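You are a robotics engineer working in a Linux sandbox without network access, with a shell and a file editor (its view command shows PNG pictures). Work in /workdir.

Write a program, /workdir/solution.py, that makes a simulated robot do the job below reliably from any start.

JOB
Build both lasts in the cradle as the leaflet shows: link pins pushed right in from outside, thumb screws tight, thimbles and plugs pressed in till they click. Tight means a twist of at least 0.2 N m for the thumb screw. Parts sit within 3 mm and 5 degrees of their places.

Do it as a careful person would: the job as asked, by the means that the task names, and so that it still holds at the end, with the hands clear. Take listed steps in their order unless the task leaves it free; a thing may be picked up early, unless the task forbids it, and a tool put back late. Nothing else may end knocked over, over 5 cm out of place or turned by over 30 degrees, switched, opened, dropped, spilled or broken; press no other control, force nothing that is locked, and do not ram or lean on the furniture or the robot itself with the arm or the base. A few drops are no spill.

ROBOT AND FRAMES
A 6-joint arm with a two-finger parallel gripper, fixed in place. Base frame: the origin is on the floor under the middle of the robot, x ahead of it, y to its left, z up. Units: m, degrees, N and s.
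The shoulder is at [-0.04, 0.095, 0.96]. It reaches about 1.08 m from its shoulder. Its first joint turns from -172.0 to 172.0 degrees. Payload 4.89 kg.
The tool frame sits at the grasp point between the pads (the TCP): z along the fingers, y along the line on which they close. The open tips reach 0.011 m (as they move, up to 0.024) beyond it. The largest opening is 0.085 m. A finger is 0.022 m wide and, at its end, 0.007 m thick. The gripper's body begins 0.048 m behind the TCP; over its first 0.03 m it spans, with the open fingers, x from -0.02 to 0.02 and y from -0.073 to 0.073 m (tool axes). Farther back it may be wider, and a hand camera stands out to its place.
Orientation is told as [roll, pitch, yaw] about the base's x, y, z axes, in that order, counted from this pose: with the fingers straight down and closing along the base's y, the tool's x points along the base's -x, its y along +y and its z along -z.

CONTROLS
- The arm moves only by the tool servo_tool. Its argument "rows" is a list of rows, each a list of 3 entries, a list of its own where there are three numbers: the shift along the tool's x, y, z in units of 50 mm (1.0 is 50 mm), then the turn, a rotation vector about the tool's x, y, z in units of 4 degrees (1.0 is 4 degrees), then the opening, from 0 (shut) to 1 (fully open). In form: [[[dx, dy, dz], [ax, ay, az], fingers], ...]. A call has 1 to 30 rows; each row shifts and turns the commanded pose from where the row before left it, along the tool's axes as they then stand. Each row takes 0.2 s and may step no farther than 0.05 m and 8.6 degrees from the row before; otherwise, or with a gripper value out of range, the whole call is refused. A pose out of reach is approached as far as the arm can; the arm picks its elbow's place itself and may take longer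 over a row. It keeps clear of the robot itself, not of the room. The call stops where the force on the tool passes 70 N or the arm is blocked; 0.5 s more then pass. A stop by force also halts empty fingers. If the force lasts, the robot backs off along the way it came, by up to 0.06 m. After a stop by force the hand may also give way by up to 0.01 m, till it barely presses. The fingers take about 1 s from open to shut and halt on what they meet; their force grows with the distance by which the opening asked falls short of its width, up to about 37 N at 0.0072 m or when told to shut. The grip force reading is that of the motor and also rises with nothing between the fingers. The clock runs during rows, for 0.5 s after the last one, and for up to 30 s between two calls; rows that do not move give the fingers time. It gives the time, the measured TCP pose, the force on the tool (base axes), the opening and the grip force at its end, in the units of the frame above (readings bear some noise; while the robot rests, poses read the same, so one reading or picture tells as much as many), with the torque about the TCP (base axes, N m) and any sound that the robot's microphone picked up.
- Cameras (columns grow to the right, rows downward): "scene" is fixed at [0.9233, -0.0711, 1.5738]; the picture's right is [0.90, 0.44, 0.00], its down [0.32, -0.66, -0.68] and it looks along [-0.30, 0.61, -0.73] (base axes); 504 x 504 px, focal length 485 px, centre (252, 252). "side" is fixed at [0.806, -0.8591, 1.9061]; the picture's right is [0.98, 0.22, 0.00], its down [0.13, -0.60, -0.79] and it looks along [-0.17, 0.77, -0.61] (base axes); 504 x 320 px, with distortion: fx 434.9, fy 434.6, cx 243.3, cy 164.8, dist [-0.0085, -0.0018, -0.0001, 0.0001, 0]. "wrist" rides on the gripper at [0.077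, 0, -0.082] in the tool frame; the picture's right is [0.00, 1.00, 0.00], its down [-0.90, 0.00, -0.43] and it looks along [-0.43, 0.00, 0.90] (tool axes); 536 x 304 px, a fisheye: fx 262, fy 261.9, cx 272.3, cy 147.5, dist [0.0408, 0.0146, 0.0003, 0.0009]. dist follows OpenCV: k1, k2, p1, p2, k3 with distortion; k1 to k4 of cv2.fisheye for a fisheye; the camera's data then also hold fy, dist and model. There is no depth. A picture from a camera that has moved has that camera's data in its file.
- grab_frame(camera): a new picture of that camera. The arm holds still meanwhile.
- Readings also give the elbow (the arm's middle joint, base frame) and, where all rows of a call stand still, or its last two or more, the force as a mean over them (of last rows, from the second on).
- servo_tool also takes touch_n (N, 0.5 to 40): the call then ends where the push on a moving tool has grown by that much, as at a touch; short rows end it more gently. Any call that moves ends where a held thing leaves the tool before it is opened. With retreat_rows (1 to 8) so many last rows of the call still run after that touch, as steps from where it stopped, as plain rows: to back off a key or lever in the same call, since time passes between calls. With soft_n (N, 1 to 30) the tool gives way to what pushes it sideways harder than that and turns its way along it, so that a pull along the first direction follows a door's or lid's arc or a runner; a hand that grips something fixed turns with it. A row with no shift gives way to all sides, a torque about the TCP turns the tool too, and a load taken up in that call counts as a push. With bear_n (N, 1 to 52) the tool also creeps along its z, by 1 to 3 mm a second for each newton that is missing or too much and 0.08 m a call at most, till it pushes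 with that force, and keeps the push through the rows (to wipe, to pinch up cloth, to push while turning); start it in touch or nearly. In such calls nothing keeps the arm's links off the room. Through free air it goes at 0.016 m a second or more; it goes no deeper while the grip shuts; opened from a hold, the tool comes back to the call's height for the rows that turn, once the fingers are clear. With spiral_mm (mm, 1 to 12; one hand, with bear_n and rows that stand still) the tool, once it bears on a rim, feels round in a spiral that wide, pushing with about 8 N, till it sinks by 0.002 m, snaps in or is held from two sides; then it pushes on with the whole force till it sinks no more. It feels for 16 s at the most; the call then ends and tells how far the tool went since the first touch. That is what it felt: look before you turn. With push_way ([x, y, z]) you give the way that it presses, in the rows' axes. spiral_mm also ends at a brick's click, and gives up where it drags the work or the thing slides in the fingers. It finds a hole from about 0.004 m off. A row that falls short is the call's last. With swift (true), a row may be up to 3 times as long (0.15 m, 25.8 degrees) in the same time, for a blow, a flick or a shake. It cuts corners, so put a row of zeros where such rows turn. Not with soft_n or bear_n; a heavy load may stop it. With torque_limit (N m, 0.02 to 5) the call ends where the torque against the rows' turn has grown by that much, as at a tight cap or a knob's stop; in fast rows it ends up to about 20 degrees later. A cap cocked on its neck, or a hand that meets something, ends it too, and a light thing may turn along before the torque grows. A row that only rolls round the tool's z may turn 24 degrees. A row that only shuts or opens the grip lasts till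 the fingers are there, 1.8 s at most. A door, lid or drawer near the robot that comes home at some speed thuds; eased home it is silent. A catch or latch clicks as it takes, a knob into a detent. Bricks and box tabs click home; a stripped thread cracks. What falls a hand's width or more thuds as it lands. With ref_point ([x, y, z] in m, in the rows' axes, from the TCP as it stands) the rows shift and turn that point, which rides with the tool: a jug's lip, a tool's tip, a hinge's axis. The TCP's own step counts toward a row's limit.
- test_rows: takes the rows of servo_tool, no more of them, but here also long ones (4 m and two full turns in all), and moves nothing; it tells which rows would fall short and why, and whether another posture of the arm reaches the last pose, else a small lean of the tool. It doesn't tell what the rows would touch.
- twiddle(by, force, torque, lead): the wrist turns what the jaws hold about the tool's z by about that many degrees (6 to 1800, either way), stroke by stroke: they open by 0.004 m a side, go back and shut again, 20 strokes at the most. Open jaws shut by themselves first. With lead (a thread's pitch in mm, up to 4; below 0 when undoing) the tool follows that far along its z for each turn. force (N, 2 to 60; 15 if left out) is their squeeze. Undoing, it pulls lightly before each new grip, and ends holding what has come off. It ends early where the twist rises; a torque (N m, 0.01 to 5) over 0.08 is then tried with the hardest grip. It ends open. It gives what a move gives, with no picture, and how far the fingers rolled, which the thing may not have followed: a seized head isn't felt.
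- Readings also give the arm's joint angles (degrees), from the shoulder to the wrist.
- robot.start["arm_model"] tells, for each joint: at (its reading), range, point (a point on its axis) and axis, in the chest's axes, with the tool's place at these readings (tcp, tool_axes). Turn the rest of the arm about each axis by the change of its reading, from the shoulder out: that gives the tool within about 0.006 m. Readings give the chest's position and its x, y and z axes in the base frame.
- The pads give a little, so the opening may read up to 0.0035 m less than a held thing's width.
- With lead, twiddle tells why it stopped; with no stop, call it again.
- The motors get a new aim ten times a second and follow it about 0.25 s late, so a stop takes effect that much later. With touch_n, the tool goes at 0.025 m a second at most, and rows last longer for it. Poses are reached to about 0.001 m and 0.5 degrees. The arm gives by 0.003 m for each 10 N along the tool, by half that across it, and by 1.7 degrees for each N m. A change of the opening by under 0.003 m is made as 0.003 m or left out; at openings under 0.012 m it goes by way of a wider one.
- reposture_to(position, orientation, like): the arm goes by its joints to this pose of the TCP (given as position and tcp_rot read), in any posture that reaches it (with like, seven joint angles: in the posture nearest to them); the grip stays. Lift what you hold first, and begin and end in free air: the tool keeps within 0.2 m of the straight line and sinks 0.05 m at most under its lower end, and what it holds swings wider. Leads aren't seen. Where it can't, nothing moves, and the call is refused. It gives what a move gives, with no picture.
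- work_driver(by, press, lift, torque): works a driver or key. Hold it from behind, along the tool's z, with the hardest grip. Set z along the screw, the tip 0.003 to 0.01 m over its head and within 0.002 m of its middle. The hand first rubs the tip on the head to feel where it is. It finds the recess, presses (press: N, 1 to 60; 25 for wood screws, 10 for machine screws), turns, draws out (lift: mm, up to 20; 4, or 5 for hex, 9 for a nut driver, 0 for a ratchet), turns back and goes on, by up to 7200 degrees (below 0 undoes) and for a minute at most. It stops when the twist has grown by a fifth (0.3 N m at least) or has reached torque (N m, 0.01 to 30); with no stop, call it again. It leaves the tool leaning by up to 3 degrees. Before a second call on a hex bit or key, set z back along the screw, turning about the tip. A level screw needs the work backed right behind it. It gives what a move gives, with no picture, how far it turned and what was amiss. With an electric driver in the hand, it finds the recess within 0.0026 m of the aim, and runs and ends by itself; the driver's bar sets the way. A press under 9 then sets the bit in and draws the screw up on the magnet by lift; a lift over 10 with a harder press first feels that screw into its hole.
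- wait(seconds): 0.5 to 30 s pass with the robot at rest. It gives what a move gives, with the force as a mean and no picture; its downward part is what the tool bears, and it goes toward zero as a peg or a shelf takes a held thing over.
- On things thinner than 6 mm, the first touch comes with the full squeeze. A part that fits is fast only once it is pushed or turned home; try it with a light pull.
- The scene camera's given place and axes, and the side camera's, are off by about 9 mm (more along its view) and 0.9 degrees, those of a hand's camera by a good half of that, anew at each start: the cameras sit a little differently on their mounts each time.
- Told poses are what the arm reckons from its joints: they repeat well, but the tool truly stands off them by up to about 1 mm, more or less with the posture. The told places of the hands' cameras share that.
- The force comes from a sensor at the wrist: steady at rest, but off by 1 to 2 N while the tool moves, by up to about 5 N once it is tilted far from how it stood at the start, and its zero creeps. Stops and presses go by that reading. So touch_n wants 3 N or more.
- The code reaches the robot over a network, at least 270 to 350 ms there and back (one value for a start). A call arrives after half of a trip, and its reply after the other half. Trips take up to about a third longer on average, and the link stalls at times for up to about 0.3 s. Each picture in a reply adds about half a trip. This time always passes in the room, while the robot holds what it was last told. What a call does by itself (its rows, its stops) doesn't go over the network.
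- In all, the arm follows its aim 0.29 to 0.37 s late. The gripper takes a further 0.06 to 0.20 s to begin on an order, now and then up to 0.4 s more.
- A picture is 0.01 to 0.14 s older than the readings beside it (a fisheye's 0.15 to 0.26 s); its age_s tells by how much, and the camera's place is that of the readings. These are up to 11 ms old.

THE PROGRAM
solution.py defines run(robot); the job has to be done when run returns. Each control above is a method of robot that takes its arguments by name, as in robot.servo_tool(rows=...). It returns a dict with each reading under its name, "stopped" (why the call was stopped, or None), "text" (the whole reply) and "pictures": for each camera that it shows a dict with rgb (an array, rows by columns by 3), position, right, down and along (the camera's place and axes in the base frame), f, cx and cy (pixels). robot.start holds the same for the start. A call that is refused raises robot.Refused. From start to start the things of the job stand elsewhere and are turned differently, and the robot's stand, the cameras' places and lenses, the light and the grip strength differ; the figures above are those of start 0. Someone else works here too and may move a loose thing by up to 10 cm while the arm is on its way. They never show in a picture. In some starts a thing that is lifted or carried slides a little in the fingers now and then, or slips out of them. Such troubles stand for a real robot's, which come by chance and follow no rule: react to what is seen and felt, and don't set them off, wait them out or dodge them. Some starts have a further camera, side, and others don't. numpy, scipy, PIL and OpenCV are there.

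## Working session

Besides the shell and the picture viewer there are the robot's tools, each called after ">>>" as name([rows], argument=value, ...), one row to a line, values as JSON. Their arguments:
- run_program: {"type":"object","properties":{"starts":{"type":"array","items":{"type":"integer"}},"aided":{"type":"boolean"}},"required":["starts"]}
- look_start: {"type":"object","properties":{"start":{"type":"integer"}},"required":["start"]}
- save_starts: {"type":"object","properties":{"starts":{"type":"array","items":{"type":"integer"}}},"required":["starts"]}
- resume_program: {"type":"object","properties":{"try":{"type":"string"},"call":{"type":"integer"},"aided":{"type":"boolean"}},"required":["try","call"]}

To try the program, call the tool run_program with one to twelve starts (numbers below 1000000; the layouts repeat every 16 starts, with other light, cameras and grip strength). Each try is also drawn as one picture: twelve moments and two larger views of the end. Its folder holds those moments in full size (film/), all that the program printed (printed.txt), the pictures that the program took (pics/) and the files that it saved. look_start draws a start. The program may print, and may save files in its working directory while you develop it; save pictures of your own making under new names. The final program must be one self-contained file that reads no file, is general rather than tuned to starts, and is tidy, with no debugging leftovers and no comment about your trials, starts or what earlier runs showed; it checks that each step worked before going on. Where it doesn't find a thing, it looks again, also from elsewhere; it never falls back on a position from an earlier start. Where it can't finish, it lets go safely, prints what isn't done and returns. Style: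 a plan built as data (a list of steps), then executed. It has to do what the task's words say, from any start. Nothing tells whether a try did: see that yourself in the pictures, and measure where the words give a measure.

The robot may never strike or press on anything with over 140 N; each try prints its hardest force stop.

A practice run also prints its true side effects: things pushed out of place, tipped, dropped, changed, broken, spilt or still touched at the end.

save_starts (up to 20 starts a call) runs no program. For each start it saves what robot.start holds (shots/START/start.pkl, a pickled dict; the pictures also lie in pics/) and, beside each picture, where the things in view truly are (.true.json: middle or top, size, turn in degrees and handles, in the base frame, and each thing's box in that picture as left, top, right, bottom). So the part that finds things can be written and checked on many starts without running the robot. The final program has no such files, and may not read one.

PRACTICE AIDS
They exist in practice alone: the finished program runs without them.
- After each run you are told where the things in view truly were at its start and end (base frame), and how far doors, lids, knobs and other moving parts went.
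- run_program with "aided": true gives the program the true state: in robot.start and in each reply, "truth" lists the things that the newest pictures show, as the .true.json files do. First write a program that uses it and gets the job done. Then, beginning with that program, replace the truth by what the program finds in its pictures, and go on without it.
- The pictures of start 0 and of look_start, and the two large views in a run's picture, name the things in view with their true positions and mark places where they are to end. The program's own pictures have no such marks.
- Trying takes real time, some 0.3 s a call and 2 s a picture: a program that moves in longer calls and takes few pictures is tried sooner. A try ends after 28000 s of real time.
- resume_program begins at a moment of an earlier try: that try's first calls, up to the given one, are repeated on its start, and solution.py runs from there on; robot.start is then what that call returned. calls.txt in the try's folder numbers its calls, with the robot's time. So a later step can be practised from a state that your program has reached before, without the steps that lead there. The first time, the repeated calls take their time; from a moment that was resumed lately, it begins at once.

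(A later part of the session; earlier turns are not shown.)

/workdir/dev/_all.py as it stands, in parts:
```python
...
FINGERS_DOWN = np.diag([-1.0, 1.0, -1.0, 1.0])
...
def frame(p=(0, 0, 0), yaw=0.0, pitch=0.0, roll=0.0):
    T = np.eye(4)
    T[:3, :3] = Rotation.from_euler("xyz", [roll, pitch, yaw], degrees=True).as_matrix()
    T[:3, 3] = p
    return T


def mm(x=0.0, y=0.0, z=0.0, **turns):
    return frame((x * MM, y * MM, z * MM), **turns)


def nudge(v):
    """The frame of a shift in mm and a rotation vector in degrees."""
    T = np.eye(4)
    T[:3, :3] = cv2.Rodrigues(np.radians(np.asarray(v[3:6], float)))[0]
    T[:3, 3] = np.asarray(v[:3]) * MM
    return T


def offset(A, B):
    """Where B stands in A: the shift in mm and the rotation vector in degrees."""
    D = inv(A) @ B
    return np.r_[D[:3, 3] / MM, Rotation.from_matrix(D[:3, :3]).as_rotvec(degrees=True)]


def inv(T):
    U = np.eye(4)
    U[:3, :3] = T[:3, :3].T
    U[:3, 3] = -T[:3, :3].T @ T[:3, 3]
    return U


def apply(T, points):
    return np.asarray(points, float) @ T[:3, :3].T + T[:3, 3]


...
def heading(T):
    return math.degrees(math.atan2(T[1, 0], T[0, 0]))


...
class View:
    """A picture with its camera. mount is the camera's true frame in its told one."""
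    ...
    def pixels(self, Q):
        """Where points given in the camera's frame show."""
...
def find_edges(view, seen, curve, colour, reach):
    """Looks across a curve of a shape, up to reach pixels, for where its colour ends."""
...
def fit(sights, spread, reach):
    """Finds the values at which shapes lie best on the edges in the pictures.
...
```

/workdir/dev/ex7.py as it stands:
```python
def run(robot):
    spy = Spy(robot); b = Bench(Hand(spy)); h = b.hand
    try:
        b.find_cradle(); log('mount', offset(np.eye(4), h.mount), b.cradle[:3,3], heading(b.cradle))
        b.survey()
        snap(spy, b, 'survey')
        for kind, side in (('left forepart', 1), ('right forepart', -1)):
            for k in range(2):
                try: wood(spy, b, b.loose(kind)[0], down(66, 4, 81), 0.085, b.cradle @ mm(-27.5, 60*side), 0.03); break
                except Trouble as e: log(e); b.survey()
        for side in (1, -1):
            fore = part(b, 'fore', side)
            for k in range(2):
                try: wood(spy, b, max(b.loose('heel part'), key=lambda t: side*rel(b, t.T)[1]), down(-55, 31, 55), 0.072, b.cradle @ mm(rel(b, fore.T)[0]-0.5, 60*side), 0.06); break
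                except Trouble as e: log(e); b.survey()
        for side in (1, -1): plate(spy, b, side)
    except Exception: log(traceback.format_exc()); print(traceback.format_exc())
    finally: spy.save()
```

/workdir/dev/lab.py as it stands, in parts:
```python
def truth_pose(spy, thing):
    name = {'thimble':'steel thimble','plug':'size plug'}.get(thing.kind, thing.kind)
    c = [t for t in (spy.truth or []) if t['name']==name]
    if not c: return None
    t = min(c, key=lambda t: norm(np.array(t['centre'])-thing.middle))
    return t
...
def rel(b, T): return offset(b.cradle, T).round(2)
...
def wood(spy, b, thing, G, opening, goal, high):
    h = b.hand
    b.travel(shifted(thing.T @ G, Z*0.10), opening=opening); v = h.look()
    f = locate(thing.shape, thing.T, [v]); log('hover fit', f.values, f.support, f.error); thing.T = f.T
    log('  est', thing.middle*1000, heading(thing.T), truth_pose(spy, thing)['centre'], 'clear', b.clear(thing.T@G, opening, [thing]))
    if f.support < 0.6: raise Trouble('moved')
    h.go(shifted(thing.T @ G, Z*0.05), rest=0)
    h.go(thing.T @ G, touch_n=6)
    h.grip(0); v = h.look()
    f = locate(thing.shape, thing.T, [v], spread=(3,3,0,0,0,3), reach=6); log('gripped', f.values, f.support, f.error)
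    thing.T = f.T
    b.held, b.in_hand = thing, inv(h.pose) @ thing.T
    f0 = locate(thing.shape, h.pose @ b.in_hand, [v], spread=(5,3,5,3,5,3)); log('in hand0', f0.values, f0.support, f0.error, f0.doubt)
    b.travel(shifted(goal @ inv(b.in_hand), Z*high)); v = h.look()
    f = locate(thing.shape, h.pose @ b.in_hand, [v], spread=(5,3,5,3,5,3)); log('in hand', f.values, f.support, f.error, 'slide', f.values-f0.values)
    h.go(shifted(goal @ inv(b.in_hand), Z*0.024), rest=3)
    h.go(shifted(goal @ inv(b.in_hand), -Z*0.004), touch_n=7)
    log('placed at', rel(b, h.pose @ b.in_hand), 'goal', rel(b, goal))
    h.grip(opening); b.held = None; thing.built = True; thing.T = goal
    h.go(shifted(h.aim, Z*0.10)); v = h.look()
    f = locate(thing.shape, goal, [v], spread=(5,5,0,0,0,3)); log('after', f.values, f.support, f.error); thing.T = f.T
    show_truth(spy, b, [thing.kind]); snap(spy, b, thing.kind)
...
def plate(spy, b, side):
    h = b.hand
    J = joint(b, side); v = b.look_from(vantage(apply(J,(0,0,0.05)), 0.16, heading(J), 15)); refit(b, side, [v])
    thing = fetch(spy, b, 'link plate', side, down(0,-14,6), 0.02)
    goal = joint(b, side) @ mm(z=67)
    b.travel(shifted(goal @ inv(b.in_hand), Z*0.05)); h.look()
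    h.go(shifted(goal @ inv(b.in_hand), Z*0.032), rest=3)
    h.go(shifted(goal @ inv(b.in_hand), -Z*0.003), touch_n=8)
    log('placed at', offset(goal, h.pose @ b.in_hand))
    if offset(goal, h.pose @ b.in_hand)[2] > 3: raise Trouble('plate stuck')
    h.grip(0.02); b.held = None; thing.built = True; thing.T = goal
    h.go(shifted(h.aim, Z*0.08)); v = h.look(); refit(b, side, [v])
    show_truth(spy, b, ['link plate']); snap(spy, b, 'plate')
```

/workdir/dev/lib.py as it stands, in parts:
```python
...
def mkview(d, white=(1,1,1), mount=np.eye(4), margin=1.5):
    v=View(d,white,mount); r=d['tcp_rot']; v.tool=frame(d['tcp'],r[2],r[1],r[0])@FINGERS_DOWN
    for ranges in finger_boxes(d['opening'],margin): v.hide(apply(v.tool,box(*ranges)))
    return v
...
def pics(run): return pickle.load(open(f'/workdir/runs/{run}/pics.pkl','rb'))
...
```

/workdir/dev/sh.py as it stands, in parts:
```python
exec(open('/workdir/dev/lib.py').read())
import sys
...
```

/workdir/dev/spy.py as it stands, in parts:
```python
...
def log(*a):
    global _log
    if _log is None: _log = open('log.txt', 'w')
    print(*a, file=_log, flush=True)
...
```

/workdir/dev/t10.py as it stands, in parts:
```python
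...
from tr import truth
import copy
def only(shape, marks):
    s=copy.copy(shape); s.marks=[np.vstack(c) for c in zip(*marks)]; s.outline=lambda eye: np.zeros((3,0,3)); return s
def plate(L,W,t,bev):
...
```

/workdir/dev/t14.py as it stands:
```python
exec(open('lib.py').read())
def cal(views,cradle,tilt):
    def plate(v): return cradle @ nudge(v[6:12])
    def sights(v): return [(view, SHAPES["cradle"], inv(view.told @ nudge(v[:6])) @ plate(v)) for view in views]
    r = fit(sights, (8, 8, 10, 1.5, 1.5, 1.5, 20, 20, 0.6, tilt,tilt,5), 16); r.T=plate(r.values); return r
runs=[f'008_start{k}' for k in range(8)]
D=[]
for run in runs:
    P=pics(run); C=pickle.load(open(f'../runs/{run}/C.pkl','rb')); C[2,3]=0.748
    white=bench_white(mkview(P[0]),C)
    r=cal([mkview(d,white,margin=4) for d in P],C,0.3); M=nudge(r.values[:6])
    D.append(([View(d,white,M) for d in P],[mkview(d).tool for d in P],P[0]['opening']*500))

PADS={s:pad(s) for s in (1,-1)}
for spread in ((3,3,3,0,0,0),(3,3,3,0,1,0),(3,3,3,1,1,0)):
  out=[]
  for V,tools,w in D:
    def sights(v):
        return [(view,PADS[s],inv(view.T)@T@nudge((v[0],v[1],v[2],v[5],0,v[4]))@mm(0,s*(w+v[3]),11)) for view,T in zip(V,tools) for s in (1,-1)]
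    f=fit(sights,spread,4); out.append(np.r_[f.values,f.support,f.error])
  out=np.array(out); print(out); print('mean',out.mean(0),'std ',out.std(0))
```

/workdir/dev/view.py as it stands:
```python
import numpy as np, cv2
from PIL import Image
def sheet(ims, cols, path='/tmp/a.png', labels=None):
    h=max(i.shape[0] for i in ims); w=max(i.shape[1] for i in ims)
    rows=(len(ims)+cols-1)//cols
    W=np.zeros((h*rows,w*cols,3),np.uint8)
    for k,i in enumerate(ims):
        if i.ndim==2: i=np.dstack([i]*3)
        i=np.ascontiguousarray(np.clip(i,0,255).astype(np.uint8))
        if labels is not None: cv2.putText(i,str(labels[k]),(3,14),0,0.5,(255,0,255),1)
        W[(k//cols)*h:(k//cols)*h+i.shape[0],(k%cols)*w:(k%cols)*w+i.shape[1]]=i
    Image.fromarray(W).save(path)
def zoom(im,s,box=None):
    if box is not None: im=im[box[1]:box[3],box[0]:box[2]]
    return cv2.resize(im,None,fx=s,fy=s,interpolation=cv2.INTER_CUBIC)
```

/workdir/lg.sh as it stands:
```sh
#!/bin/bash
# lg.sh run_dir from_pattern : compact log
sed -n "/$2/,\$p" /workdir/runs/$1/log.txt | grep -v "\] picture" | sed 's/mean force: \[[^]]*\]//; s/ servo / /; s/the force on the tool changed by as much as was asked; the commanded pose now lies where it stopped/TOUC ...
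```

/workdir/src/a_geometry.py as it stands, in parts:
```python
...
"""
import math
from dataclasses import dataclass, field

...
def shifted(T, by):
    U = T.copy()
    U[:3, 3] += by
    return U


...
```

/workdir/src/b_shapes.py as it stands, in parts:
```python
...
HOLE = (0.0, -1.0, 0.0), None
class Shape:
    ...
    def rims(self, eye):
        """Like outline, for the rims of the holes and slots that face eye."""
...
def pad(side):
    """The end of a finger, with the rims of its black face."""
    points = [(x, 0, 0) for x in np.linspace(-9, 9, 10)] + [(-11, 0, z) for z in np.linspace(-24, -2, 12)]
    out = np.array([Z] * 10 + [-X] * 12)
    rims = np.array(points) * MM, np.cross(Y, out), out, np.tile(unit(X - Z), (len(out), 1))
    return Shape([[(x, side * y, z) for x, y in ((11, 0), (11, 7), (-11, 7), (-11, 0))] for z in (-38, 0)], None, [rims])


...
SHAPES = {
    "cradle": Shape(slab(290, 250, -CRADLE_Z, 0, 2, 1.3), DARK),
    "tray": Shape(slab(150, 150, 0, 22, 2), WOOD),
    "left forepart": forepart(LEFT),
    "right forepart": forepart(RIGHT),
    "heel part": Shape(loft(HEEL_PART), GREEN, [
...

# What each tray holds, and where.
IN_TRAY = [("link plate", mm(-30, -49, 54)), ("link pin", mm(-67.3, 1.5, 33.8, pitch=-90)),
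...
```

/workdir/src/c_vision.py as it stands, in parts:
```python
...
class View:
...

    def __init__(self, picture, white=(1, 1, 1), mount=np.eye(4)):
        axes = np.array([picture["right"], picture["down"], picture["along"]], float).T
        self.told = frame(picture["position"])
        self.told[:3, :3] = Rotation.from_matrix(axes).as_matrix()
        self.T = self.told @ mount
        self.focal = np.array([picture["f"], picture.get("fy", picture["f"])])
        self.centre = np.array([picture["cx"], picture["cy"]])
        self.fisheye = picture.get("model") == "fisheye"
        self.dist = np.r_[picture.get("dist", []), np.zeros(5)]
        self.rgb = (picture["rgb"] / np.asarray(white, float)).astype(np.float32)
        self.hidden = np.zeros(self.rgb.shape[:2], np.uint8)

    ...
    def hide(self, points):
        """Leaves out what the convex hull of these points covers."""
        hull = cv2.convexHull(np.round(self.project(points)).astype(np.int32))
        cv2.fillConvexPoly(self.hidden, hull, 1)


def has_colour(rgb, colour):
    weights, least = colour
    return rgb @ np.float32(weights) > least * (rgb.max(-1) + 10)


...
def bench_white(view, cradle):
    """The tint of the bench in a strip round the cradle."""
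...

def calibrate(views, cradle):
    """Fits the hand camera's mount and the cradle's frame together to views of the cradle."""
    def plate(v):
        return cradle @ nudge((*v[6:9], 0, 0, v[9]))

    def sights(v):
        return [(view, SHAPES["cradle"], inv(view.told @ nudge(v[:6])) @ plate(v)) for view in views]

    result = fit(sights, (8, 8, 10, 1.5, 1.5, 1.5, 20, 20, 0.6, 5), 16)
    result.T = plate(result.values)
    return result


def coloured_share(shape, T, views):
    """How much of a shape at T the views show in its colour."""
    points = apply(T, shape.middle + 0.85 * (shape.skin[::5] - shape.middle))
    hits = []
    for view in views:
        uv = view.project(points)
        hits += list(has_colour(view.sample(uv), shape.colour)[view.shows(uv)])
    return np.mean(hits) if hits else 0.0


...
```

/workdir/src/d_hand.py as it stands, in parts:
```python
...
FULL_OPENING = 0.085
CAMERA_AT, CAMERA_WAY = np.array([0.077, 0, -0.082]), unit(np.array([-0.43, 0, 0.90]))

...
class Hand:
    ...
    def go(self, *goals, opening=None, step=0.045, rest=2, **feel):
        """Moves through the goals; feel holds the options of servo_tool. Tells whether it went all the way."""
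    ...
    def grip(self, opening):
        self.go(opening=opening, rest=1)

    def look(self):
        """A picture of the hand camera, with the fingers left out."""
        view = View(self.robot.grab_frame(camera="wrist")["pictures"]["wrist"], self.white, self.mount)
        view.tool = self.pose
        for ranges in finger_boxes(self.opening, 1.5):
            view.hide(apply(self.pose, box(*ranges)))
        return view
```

```bash
cd /workdir/dev; python - <<'E'
s=open('t14.py').read()
s=s[:s.index('for spread in')]+'''
for V,tools,w in D[:4]:
    def sights(v):
        return [(view,PADS[s],inv(view.T)@T@nudge((v[0],v[1],v[2],0,0,0))@mm(0,s*w,11)) for view,T in zip(V,tools) for s in (1,-1)]
    f=fit(sights,(3,3,3),4)
    for view,sh,seen in sights(f.values)[:2]:
        e=find_edges(view,seen,sh.rims(inv(seen)[:3,3]),HOLE,3)
        print(len(e.points),((view.pixels(apply(seen,e.points))-e.found)*e.across).sum(1).round(1))
'''
open('t15.py','w').write(s)
E
python t15.py
```

```text
22 [0.8 0.3 0.3 0.4 0.2 0.2 0.1 0.3 0.5 1.4 0.4 0.5 0.4 0.4 0.3 0.4 0.4 0.4 0.4 0.3 0.4 0.9]
21 [1.  0.5 0.4 0.4 0.6 0.7 0.6 0.6 0.7 0.1 0.1 0.1 0.1 0.1 0.2 0.1 0.3 0.2 0.2 0.4 0.8]
22 [ 0.5  0.1 -0.1 -0.1 -0.2 -0.1 -0.2 -0.2  0.1  0.6 -0.   0.1  0.   0.1 -0.  -0.   0.1  0.   0.   0.1  0.1  0.6]
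21 [1.  0.5 0.4 0.3 0.4 0.3 0.3 0.4 0.4 1.6 0.8 0.6 0.6 0.8 0.6 0.6 0.6 0.5 0.4 0.4 0.9]
22 [ 0.6  0.1  0.  -0.   0.  -0.  -0.1  0.1  0.1  1.2  0.3  0.2  0.3  0.2  0.2  0.4  0.3  0.2  0.2  0.2  0.3  0.7]
22 [ 0.9  0.3  0.   0.   0.1  0.   0.1 -0.   0.   0.7  0.5  0.5  0.3  0.2  0.3  0.4  0.3  0.3  0.3  0.4  0.5  1. ]
21 [1.4 1.  1.  1.  0.8 0.2 0.3 0.8 1.2 0.9 0.9 0.8 1.  0.7 0.8 0.7 0.7 0.7 0.7 1.  1.4]
22 [ 0.9  0.2  0.2  0.   0.2  0.1  0.1 -0.1  0.2  2.   0.1  0.1  0.2 -0.   0.2  0.1  0.2  0.1  0.2  0.2  0.1  0.8]
```

```bash
cd /workdir/dev; cat > t16.py <<'E'
exec(open('lib.py').read())
for run in ('008_start0','008_start1','008_start2'):
    P=pics(run); R=[inv(mkview(d).tool)@View(d).told for d in P]
    o=np.array([offset(R[0],r) for r in R]); print(R[0][:3].round(4).tolist(), o.std(0))
print(P[0]['position'],P[0]['right'],P[0]['along'],P[0]['tcp'])
E
python t16.py; python - <<'E'
s=open('t14.py').read()
s=s.replace("    def sights(v):\n        return [(view,PADS[s],inv(view.T)@T@","    K=np.mean([inv(u.T)@T for u,T in zip(V,tools)],0)\n    def sights(v):\n        return [(view,PADS[s],K@").replace("((3,3,3,0,0,0),(3,3,3,0,1,0),(3,3,3,1,1,0))","((3,3,3,0,1,0),)")
open('t14b.py','w').write(s)
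E
python t14b.py
```

```text
[[0.0002, -0.9033, -0.4289, 0.0775], [1.0, -0.0, 0.0005, 0.0005], [-0.0004, -0.4289, 0.9033, -0.0812]] [0.56 0.58 0.17 0.07 0.07 0.05]
[[0.0005, -0.9025, -0.4307, 0.0776], [1.0, -0.0, 0.0012, -0.0009], [-0.0011, -0.4307, 0.9025, -0.081]] [0.75 0.49 0.29 0.06 0.04 0.04]
[[0.0013, -0.9025, -0.4307, 0.078], [1.0, 0.0016, -0.0002, -0.0005], [0.0008, -0.4307, 0.9025, -0.0808]] [0.67 0.45 0.31 0.02 0.04 0.02]
[0.56 0.45 1.14] [-0.71  0.71 -0.  ] [ 0.13  0.13 -0.98] [0.5964, 0.4859, 1.0403]
[[ 0.68  1.06 -0.33  0.   -0.25  0.    0.92  0.2 ]
 [ 0.55 -0.07 -0.23  0.    0.02  0.    0.91  0.21]
 [ 0.48 -0.42  0.57  0.    0.05  0.    0.95  0.2 ]
 [-0.    0.64 -0.23  0.   -0.09  0.    0.94  0.2 ]
 [ 0.71  0.41  0.41  0.    0.07  0.    0.95  0.2 ]
 [ 0.9   0.58  0.47  0.   -0.1   0.    0.94  0.23]
 [ 0.19 -0.76 -0.15  0.    0.02  0.    0.9   0.22]
 [ 0.47  0.94  0.16  0.    0.22  0.    0.92  0.22]]
mean [ 0.5   0.3   0.08  0.   -0.01  0.    0.93  0.21] std  [0.27 0.61 0.34 0.   0.13 0.   0.02 0.01]
```

```bash
cd /workdir/dev; cat > t16.py <<'E'
exec(open('lib.py').read())
for run in ('008_start0','008_start1','008_start2','010_start1'):
    P=pics(run); T=[mkview(d).tool for d in P]; c=np.array([d['position'] for d in P])
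    A=np.vstack([np.c_[t[:3,:3],np.eye(3)*[1,1,0.0]] for t in T]); y=np.concatenate([(ci-t[:3,3])*1000 for ci,t in zip(c,T)])
    x=np.linalg.lstsq(A,y,rcond=None)[0]; print(run,x,'res',(A@x-y).reshape(-1,3).std(0))
    if run in ('008_start0','010_start1'):
        for t,ci in list(zip(T,c))[:: 1 if run<'01' else 3]: print('   ',(t[:3,3]*1000).round(),round(heading(t@FINGERS_DOWN)),(ci-apply(t,(0.077,0,-0.082)))*1000)
import json
print(json.load(open('../runs/008_start0/pics/002_wrist.json')) if glob.glob('../runs/008_start0/pics/002_wrist.json') else glob.glob('../runs/008_start0/pics/*')[:12])
E
python t16.py
```

```text
008_start0 [ 76.86  -0.04 -81.19  -0.97  -0.     0.  ] res [0.19 0.12 0.15]
    [ 545.  591. 1040.] 45 [-0.83 -0.09 -0.62]
    [495. 530. 898.] 45 [-0.64  0.15 -0.94]
    [539. 605. 890.] 0 [-0.56 -0.28 -1.06]
    [564. 611. 902.] -45 [-1.15 -0.05 -0.72]
    [570. 574. 890.] 90 [-1.28  0.24 -0.87]
    [576. 599. 902.] 135 [-1.13 -0.03 -0.73]
    [599. 595. 890.] 160 [-0.8   0.11 -0.6 ]
    [ 772.  354. 1017.] 75 [-0.85  0.14 -0.83]
    [ 743.  382. 1018.] 15 [-1.13  0.16 -0.83]
    [ 342.  756. 1014.] 75 [-0.88 -0.02 -0.8 ]
    [ 296.  801. 1014.] 15 [-0.88  0.01 -0.94]
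008_start1 [ 76.87  -0.14 -81.1    0.06  -1.1    0.  ] res [0.15 0.16 0.19]
008_start2 [ 77.4   -0.03 -80.88  -0.11  -1.02   0.  ] res [0.16 0.13 0.16]
010_start1 [ 76.94  -0.17 -81.07   0.12  -1.07   0.  ] res [0.16 0.15 0.16]
    [ 451.  566. 1042.] 45 [ 0.15 -1.18 -0.83]
    [454. 576. 904.] -45 [-0.09 -0.76 -0.93]
    [493. 558. 900.] 160 [-0.15 -0.96 -1.1 ]
    [ 393.  499. 1020.] 45 [ 0.11 -1.04 -0.83]
    [358. 744. 859.] 53 [ 0.2  -1.17 -1.2 ]
    [450. 640. 866.] 44 [ 0.42 -1.03 -1.13]
    [532. 556. 796.] 45 [ 0.37 -1.08 -0.93]
    [223. 626. 793.] 48 [ 0.21 -1.17 -1.03]
    [527. 320. 891.] 30 [ 0.3  -1.21 -0.96]
    [448. 471. 899.] 45 [ 0.14 -1.14 -0.86]
    [140. 672. 804.] 43 [ 0.15 -1.1  -0.93]
{'position': [0.5072, 0.5533, 1.1382], 'right': [-0.704, 0.7102, 0.0038], 'down': [0.6994, 0.6925, 0.177], 'along': [0.1231, 0.1274, -0.9842], 'f': 262.0, 'cx': 272.3, 'cy': 147.5, 'fy': 261.9, 'dist': [0.0408, 0.0146, 0.0003, 0.0009], 'model': 'fisheye', 'age_s': 0.19}
```

```bash
cd /workdir; python - <<'E'
s=open('/workdir/src/d_hand.py').read()
s=s.replace('''        view = View(self.robot.grab_frame(camera="wrist")["pictures"]["wrist"], self.white, self.mount)
        view.tool = self.pose
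''','''        picture = self.robot.grab_frame(camera="wrist")["pictures"]["wrist"]
        view = View({**picture, "position": apply(self.pose, CAMERA_AT)}, self.white, self.mount)
''')
open('/workdir/src/d_hand.py','w').write(s)
s=open('/workdir/dev/lib.py').read()
s=s.replace("    v=View(d,white,mount); r=d['tcp_rot']; v.tool=frame(d['tcp'],r[2],r[1],r[0])@FINGERS_DOWN\n","    r=d['tcp_rot']; T=frame(d['tcp'],r[2],r[1],r[0])@FINGERS_DOWN; v=View({**d,'position':apply(T,CAMERA_AT)},white,mount); v.tool=T\n    if margin is None: return v\n")
open('/workdir/dev/lib.py','w').write(s)
s=open('/workdir/dev/t14b.py').read()
s=s.replace("[View(d,white,M) for d in P]","[mkview(d,white,M,None) for d in P]").replace("for d in P],C,0.3)","for d in P[1:7]],C,TILT); print(r.values[8:11],round(r.error,3))").replace("runs=[","import sys; TILT=float(sys.argv[1])\nruns=[")
open('/workdir/dev/t14b.py','w').write(s)
E
cd dev; python t14b.py 0.3; python t14b.py 0 | tail -9
```

```text
[0.19 0.15 0.19] 0.141
[0.36 0.11 0.23] 0.137
[-0.08 -0.04  0.03] 0.151
[ 0.39 -0.    0.03] 0.115
[0.09 0.   0.11] 0.13
[0.39 0.08 0.07] 0.146
[ 0.33 -0.04  0.01] 0.125
[0.14 0.   0.11] 0.14
[[ 0.07  0.03 -0.26  0.    0.18  0.    0.91  0.2 ]
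 [-0.13  0.08 -0.11  0.    0.15  0.    0.91  0.21]
 [-0.03  0.09  0.5   0.    0.03  0.    0.95  0.2 ]
 [-0.09 -0.45 -0.09  0.   -0.51  0.    0.94  0.2 ]
 [-0.03 -0.37  0.64  0.   -0.38  0.    0.95  0.2 ]
 [ 0.01 -0.08  0.55  0.   -0.47  0.    0.94  0.22]
 [-0.04 -0.14 -0.22  0.    0.16  0.    0.9   0.22]
 [ 0.27  0.31 -0.52  0.    0.18  0.    0.92  0.22]]
mean [ 0.   -0.07  0.06  0.   -0.08  0.    0.93  0.21] std  [0.12 0.23 0.41 0.   0.29 0.   0.02 0.01]
[[ 0.34  0.09 -0.41  0.   -0.09  0.    0.91  0.19]
 [ 0.21  0.11 -0.19  0.   -0.1   0.    0.91  0.21]
 [ 0.07  0.09  0.47  0.    0.06  0.    0.95  0.2 ]
 [-0.01 -0.44 -0.13  0.   -0.52  0.    0.94  0.2 ]
 [ 0.18 -0.35  0.5   0.   -0.44  0.    0.95  0.2 ]
 [ 0.07 -0.04  0.52  0.   -0.6   0.    0.94  0.23]
 [ 0.02 -0.12 -0.22  0.    0.21  0.    0.9   0.22]
 [ 0.51  0.34 -0.65  0.    0.14  0.    0.92  0.22]]
mean [ 0.18 -0.04 -0.01  0.   -0.17  0.    0.93  0.21] std  [0.17 0.24 0.42 0.   0.29 0.   0.02 0.01]
```

```bash
cd /workdir; python - <<'E'
s=open('/workdir/src/c_vision.py').read()
old=s[s.index("def calibrate("):s.index("def coloured_share(")]
new='''def calibrate(views, cradle):
    """Fits the hand camera's mount and the cradle's frame together to views of the cradle and the open fingers."""
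    tool = np.mean([inv(view.told) @ view.tool for view in views], 0)
    bare = [view.unmasked() for view in views]

    def sights(v):
        back, plate = inv(nudge(v[:6])), cradle @ nudge(v[6:])
        return ([(view, SHAPES["cradle"], back @ inv(view.told) @ plate) for view in views]
                + [(view, shape, back @ tool @ T) for view in bare for shape, T in OPEN_PADS])

    result = fit(sights, (8, 8, 10, 1.5, 1.5, 1.5, 20, 20, 1.5, 0.3, 0.3, 5), 16)
    result.T = cradle @ nudge(result.values[6:] * (1, 1, 1, 0, 0, 1))
    return result


'''
s=s.replace(old,new)
s=s.replace('''        cv2.fillConvexPoly(self.hidden, hull, 1)
''','''        cv2.fillConvexPoly(self.hidden, hull, 1)

    def unmasked(self):
        twin = copy.copy(self)
        twin.hidden = np.zeros_like(self.hidden)
        return twin
''')
s=s.replace('''mount=np.eye(4)):
        axes''','''mount=np.eye(4), tool=None):
        axes''').replace("        self.T = self.told @ mount\n","        self.T, self.tool = self.told @ mount, tool\n")
open('/workdir/src/c_vision.py','w').write(s)
s=open('/workdir/src/a_geometry.py').read()
s=s.replace("import math\n","import copy\nimport math\n")
open('/workdir/src/a_geometry.py','w').write(s)
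s=open('/workdir/src/b_shapes.py').read()
s=s.replace("# What each tray holds","OPEN_PADS = [(pad(side), mm(0, 42.6 * side, 11)) for side in (1, -1)]\n\n# What each tray holds")
open('/workdir/src/b_shapes.py','w').write(s)
s=open('/workdir/src/d_hand.py').read()
s=s.replace("self.white, self.mount)\n        for","self.white, self.mount, self.pose)\n        for").replace("[0.077, 0, -0.082]","[0.077, 0, -0.0812]")
open('/workdir/src/d_hand.py','w').write(s)
E
cd dev; cat > t17.py <<'E'
exec(open('lib.py').read())
for k in range(8):
    P=pics(f'008_start{k}'); C=pickle.load(open(f'../runs/008_start{k}/C.pkl','rb')); C[2,3]=0.748
    white=bench_white(mkview(P[0]),C); t=time.time()
    r=calibrate([mkview(d,white,margin=1.5) for d in P[1:7]],C)
    print(r.values,'%.2f %.3f %.1fs'%(r.support,r.error,time.time()-t))
print(r.doubt)
E
python t17.py; cd ..; python - <<'E'
s=open('/workdir/dev/lab.py').read()
s=s.replace('''    h.grip(opening); b.held = None; thing.built = True; thing.T = goal
    h.go(shifted(h.aim, Z*0.10))''','''    if offset(goal, h.pose @ b.in_hand)[2] > 3:
        h.go(rest=5, bear_n=10, spiral_mm=3); log('spiralled to', rel(b, h.pose @ b.in_hand))
        if offset(goal, h.pose @ b.in_hand)[2] > 3: raise RuntimeError('stuck')
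    if PROBE:
        mid = shifted(h.aim, Z*0.003); h.go(mid)
        for d in ((1,0,0),(-1,0,0),(0,1,0),(0,-1,0)):
            if thing.kind == 'heel part' and d[0] > 0: continue
            h.go(shifted(mid, b.cradle[:3,:3]@d*0.007), step=0.001, touch_n=4); log('   probe', d, rel(b, h.pose @ b.in_hand), h.stopped is not None)
            h.go(mid)
        h.go(shifted(mid, -Z*0.007), touch_n=7)
    h.grip(opening); b.held = None; thing.built = True; thing.T = goal
    h.go(shifted(h.aim, Z*0.10))''')
s=s.replace("def truth_pose","PROBE = True\ndef truth_pose")
open('/workdir/dev/lab.py','w').write(s)
E
./build.sh spy.py lab.py ex7.py
```

```text
[-1.83 -2.64 -8.45 -0.65 -0.11 -0.18  1.61  0.62 -0.13  0.13  0.22 -0.04] 0.97 0.150 0.4s
[-0.5  -0.73 -3.94 -0.07  0.11 -0.7   0.26  1.6   0.38  0.11  0.21  0.12] 0.98 0.142 0.4s
[ 0.94  6.6   1.08  0.08  0.16 -0.21  4.3   2.63  0.39 -0.04 -0.   -0.  ] 0.96 0.165 0.3s
[ 0.19 -0.82 -1.54 -0.01  0.25 -0.06  1.24  0.52  0.51  0.03  0.    0.06] 0.95 0.136 0.3s
[-1.17  4.69  6.25 -0.41  0.74  0.2   8.04  7.35  0.55  0.    0.09  0.14] 0.98 0.148 0.3s
[-0.87  1.95 17.54  0.29 -0.14 -0.25  0.79  0.98  0.92  0.09  0.07  0.07] 0.98 0.166 0.4s
[ 0.01 -0.33  9.91 -0.19  0.39 -0.3   0.08  7.92  0.1  -0.06  0.03 -0.01] 0.99 0.140 0.4s
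[-3.29 -1.04  4.29 -0.13 -0.23  0.06  0.72 -7.32 -0.18 -0.    0.15  0.11] 0.99 0.159 0.4s
[0.25 0.18 0.14 0.04 0.06 0.14 0.11 0.09 0.17 0.07 0.06 0.16]
981 solution.py
```

>>> run_program(starts=[1], aided=true)

```text
start 1: the program ran to its end; ended at 273 s after 144 calls; force stops 0; side effects: none; picture: runs/011_start1/film.png
truly, at the start (base frame, m): left forepart middle [0.365, 0.751, 0.768], turned 54.0 degrees; heel part middle [0.228, 0.633, 0.787], turned 48.0 degrees; cone block middle [0.265, 0.864, 0.763], turned 69.0 degrees; link plate middle [0.14, 0.673, 0.772], turned 43.0 degrees; link pin middle [0.068, 0.738, 0.774], turned -47.0 degrees; link pin middle [0.1, 0.705, 0.774], turned -47.0 degrees; right forepart middle [0.65, 0.45, 0.768], turned 53.0 degrees; heel part middle [0.534, 0.324, 0.787], turned 30.0 degrees; cone block middle [0.79, 0.401, 0.763], turned 55.0 degrees; link plate middle [0.718, 0.164, 0.772], turned 56.0 degrees; link pin middle [0.634, 0.212, 0.774], turned -34.0 degrees; link pin middle [0.672, 0.186, 0.774], turned -34.0 degrees; thumb screw middle [0.13, 0.793, 0.774], turned -47.0 degrees; steel thimble middle [0.162, 0.759, 0.764], turned -47.0 degrees; size plug middle [0.193, 0.726, 0.763], turned -47.0 degrees; thumb screw middle [0.682, 0.278, 0.774], turned -34.0 degrees
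truly, at the end (base frame, m): left forepart middle [0.457, 0.647, 0.776], turned 45.0 degrees; heel part middle [0.37, 0.561, 0.795], turned 44.0 degrees; cone block middle [0.265, 0.864, 0.763], turned 69.0 degrees; link plate middle [0.404, 0.594, 0.792], turned 45.0 degrees; link pin middle [0.068, 0.738, 0.774], turned -47.0 degrees; link pin middle [0.1, 0.705, 0.774], turned -47.0 degrees; right forepart middle [0.54, 0.564, 0.776], turned 45.0 degrees; heel part middle [0.455, 0.476, 0.795], turned 45.0 degrees; cone block middle [0.79, 0.401, 0.763], turned 55.0 degrees; link plate middle [0.488, 0.509, 0.792], turned 46.0 degrees; link pin middle [0.634, 0.212, 0.774], turned -34.0 degrees; link pin middle [0.672, 0.186, 0.774], turned -34.0 degrees; thumb screw middle [0.13, 0.793, 0.774], turned -47.0 degrees; steel thimble middle [0.162, 0.759, 0.764], turned -47.0 degrees; size plug middle [0.192, 0.726, 0.763], turned -47.0 degrees; thumb screw middle [0.682, 0.278, 0.774], turned -34.0 degrees
```

```bash
cd /workdir; ./lg.sh 011_start1 "SNAP 24" 150 | grep -v "^ \[\|^ est\|hover fit\|in hand0" ; grep -n "touch_n': 8" -B1 -A1 runs/011_start1/log.txt | cut -c1-330
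```

```text
== SNAP 24 survey
gripped [0.04 1.03 0. 0. 0. 0.28] 0.8913043478260869 0.5077917426647854
in hand [ 0.02 -0.2 -0.21 0.07 0.12 -0.17] 0.9336283185840708 0.4293251459515946 slide [-0. -0.18 0.06 -0.04 0.01 -0.11]
placed at [-26.82 59.99 0.63 0.1 0.2 0.09] goal [-27.5 60. 0. 0. 0. 0. ]
 probe (1,0,0) [-24.09 59.94 3.95 0.2 0.3 0.09] True
 probe (-1,0,0) [-29.68 59.89 3.65 0.2 0.3 0.09] True
 probe (0,1,0) [-26.54 60.53 3. -0.2 0. 0.09] True
 probe (0,-1,0) [-27.06 59.13 2.95 0.2 0.3 0.19] True
after [ 1.06 -0.42 0. 0. 0. -0.13] 0.9700374531835206 0.3402224122501081
 TRUTH left forepart [48.1 57.7 27.6] yaw -0.1 tilt 0 {'foot_top_z': [0.748,0.805]}
== SNAP 47 left forepart
gripped [-0.07 -1.55 0. 0. 0. -0.43] 0.8933333333333333 0.49865618268671846
in hand [-0.09 -0.11 0.15 0.13 0.19 -0.17] 0.9493087557603687 0.4000216332687265 slide [-0.08 -0. -0.07 -0.02 0.16 -0. ]
placed at [-27.04 -59.84 0.22 -0.1 0.1 0.06] goal [-27.5 -60. 0. 0. 0. 0. ]
 probe (1,0,0) [-24. -60.06 2.42 -0.1 0.1 0.06] True
 probe (-1,0,0) [-30.57 -60.53 3.42 -0.1 0.1 0.06] True
 probe (0,1,0) [-26.82 -59.46 3.42 -0.1 0.1 0.16] True
 probe (0,-1,0) [-27.4 -61.6 3.12 -0.1 0.1 0.06] True
after [0.49 0.12 0. 0. 0. 0.08] 0.9640287769784173 0.35266426662676065
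 TRUTH right forepart [ 47.8 -59.7 27.6] yaw -0.1 tilt 0 {'foot_top_z': [0.748,0.805]}
== SNAP 70 right forepart
gripped [0.45 0.26 0. 0. 0. 0.55] 0.8855421686746988 0.418165530287137
in hand [-1.46 0.08 0.56 0.06 -2.08 0.19] 0.8636363636363636 0.4268460202022701 slide [ 0.08 0.07 0.77 -0.02 0.77 0.17]
placed at [-27.01 59.66 0.29 -0.2 -0.1 -0.17] goal [-26.94 60. 0. 0. 0. 0. ]
 probe (-1,0,0) [-29.08 59.59 3.48 -0.2 -0.4 -0.17] True
 probe (0,1,0) [-27.58 60.96 2.91 -0.1 0.3 -0.17] True
 probe (0,-1,0) [-27.19 59.16 3.19 -0.2 -0.3 -0.17] True
after [ 0.12 -0.5 0. 0. 0. -0.82] 0.8413461538461539 0.4613140037556062
 TRUTH heel part [-73.5 59.4 46.6] yaw -1.1 tilt 0 {'foot_top_z': [0.748,0.843]}
 TRUTH heel part [-125.8 -224.1 38.6] yaw -15.1 tilt 0 {'foot_top_z': [0.74,0.835]}
== SNAP 91 heel part
gripped [ 0.08 -0.22 0. 0. 0. 0.08] 0.8867924528301887 0.44090201522477035
in hand [-1.54 0.04 0.37 0.06 -2.26 0.36] 0.8539325842696629 0.41837478881947565 slide [-0.35 -0. 0.54 -0.03 -0.07 0.17]
placed at [-27.18 -60.46 0.2 0.1 -0. -0.13] goal [-27.51 -60. 0. 0. 0. 0. ]
 probe (-1,0,0) [-29.44 -60.24 3.69 0.1 -0.4 -0.13] True
 probe (0,1,0) [-27.62 -59.55 2.22 -0.1 0.5 -0.33] True
 probe (0,-1,0) [-26.99 -60.59 3.99 0.5 -0.3 0.17] True
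after [ 0.48 -0.6 0. 0. 0. -0.34] 0.7843137254901961 0.49885862901071204
 TRUTH heel part [-73.5 59.4 46.6] yaw -1.1 tilt 0 {'foot_top_z': [0.748,0.843]}
 TRUTH heel part [-74.5 -61.6 46.6] yaw -0.1 tilt 0 {'foot_top_z': [0.748,0.843]}
== SNAP 112 heel part
 gap 0.38
 refit fore [0.12 0.19 0.01] 0.82 0.38 [-26.32 59.93 0. 0. 0. -0.12]
 refit heel part [0.48 0.05 0.18] 0.87 0.52 [-26.34 59.03 0. 0. 0. -0.63]
tray [ 0.99 -0.16 0. 0. 0. -0.1 ] 0.8984375 0.32284248281566963 [0.25 0.2 0. 0. 0. 0.23]
 own [-0.36 0.01 0. 0. 0. 0. ] 0.53125 0.24129805838476434
 gap 0.03
placed at [ 0.63 -0.44 -1.2 0.2 -0. -0.18]
 refit fore [-0.31 -0.2 -0.17] 0.62 0.46 [-26.63 59.95 0. 0. 0. -0.29]
 refit heel part [-0.08 -0.16 -0.28] 0.76 0.52 [-26.43 58.64 0. 0. 0. -0.92]
 TRUTH link plate [-26.2 58.5 43.6] yaw -0.1 tilt 0 {'foot_top_z': [0.77,0.814]}
 TRUTH link plate [-109.4 -467.4 23.6] yaw 10.9 tilt 0 {'foot_top_z': [0.75,0.794]}
== SNAP 128 plate
 gap 0.02
 refit fore [ 0.65 -0.04 -0.02] 0.71 0.37 [-26.36 -60. 0. 0. 0. 0.06]
 refit heel part [0.28 0.06 0.02] 0.89 0.47 [-26.75 -60.81 0. 0. 0. -0.32]
tray [ 0.75 -0.5 0. 0. 0. -0.02] 0.90625 0.2934495139753826 [0.26 0.2 0. 0. 0. 0.24]
 own [-0.44 -0.04 0. 0. 0. 0. ] 0.53125 0.2427151319374765
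 gap 0.39
placed at [ 0.13 -0.05 -1.1 -0. 0.1 0.07]
 refit fore [-0.16 0.13 0. ] 0.63 0.45 [-26.52 -59.88 0. 0. 0. 0.06]
 refit heel part [0.17 0.29 0.32] 0.71 0.62 [-26.58 -60.26 0. 0. 0. 0. ]
 TRUTH link plate [-26.2 58.5 43.6] yaw -0.1 tilt 0 {'foot_top_z': [0.77,0.814]}
 TRUTH link plate [-27.2 -61. 43.6] yaw 0.9 tilt 0 {'foot_top_z': [0.77,0.814]}
== SNAP 144 plate
185-   [124] 237s servo 4  p=[403.6, 594.7, 856.7] r=[0.1, 0.0, 45.5] F=[-0.3, -0.3, -1.2] M=[0.05, -0.03, 0.0] o=6.0 g=32.0 mean force: [-0.11, -0.14, -1.39]
186:   [125] 240s servo 3 {'touch_n': 8} p=[404.1, 595.1, 823.6] r=[0.1, 0.0, 45.5] F=[-0.8, -0.7, 3.1] M=[-0.03, -0.02, 0.01] o=6.0 g=31.9 mean force: [-0.9, -0.77, 2.84]
187-placed at [ 0.63 -0.44 -1.2   0.2  -0.   -0.18]
--
214-   [140] 266s servo 4  p=[487.7, 509.2, 856.9] r=[-0.1, -0.1, 45.9] F=[-0.6, -0.2, -0.9] M=[0.03, -0.09, 0.04] o=6.0 g=32.3 mean force: [-0.46, 0.13, -1.05]
215:   [141] 269s servo 3 {'touch_n': 8} p=[487.3, 509.6, 824.2] r=[-0.1, -0.1, 45.9] F=[-1.2, -1.2, 3.1] M=[0.04, -0.09, 0.0] o=6.0 g=32.3 mean force: [-0.99, -1.11, 2.68]
216-placed at [ 0.13 -0.05 -1.1  -0.    0.1   0.07]
```

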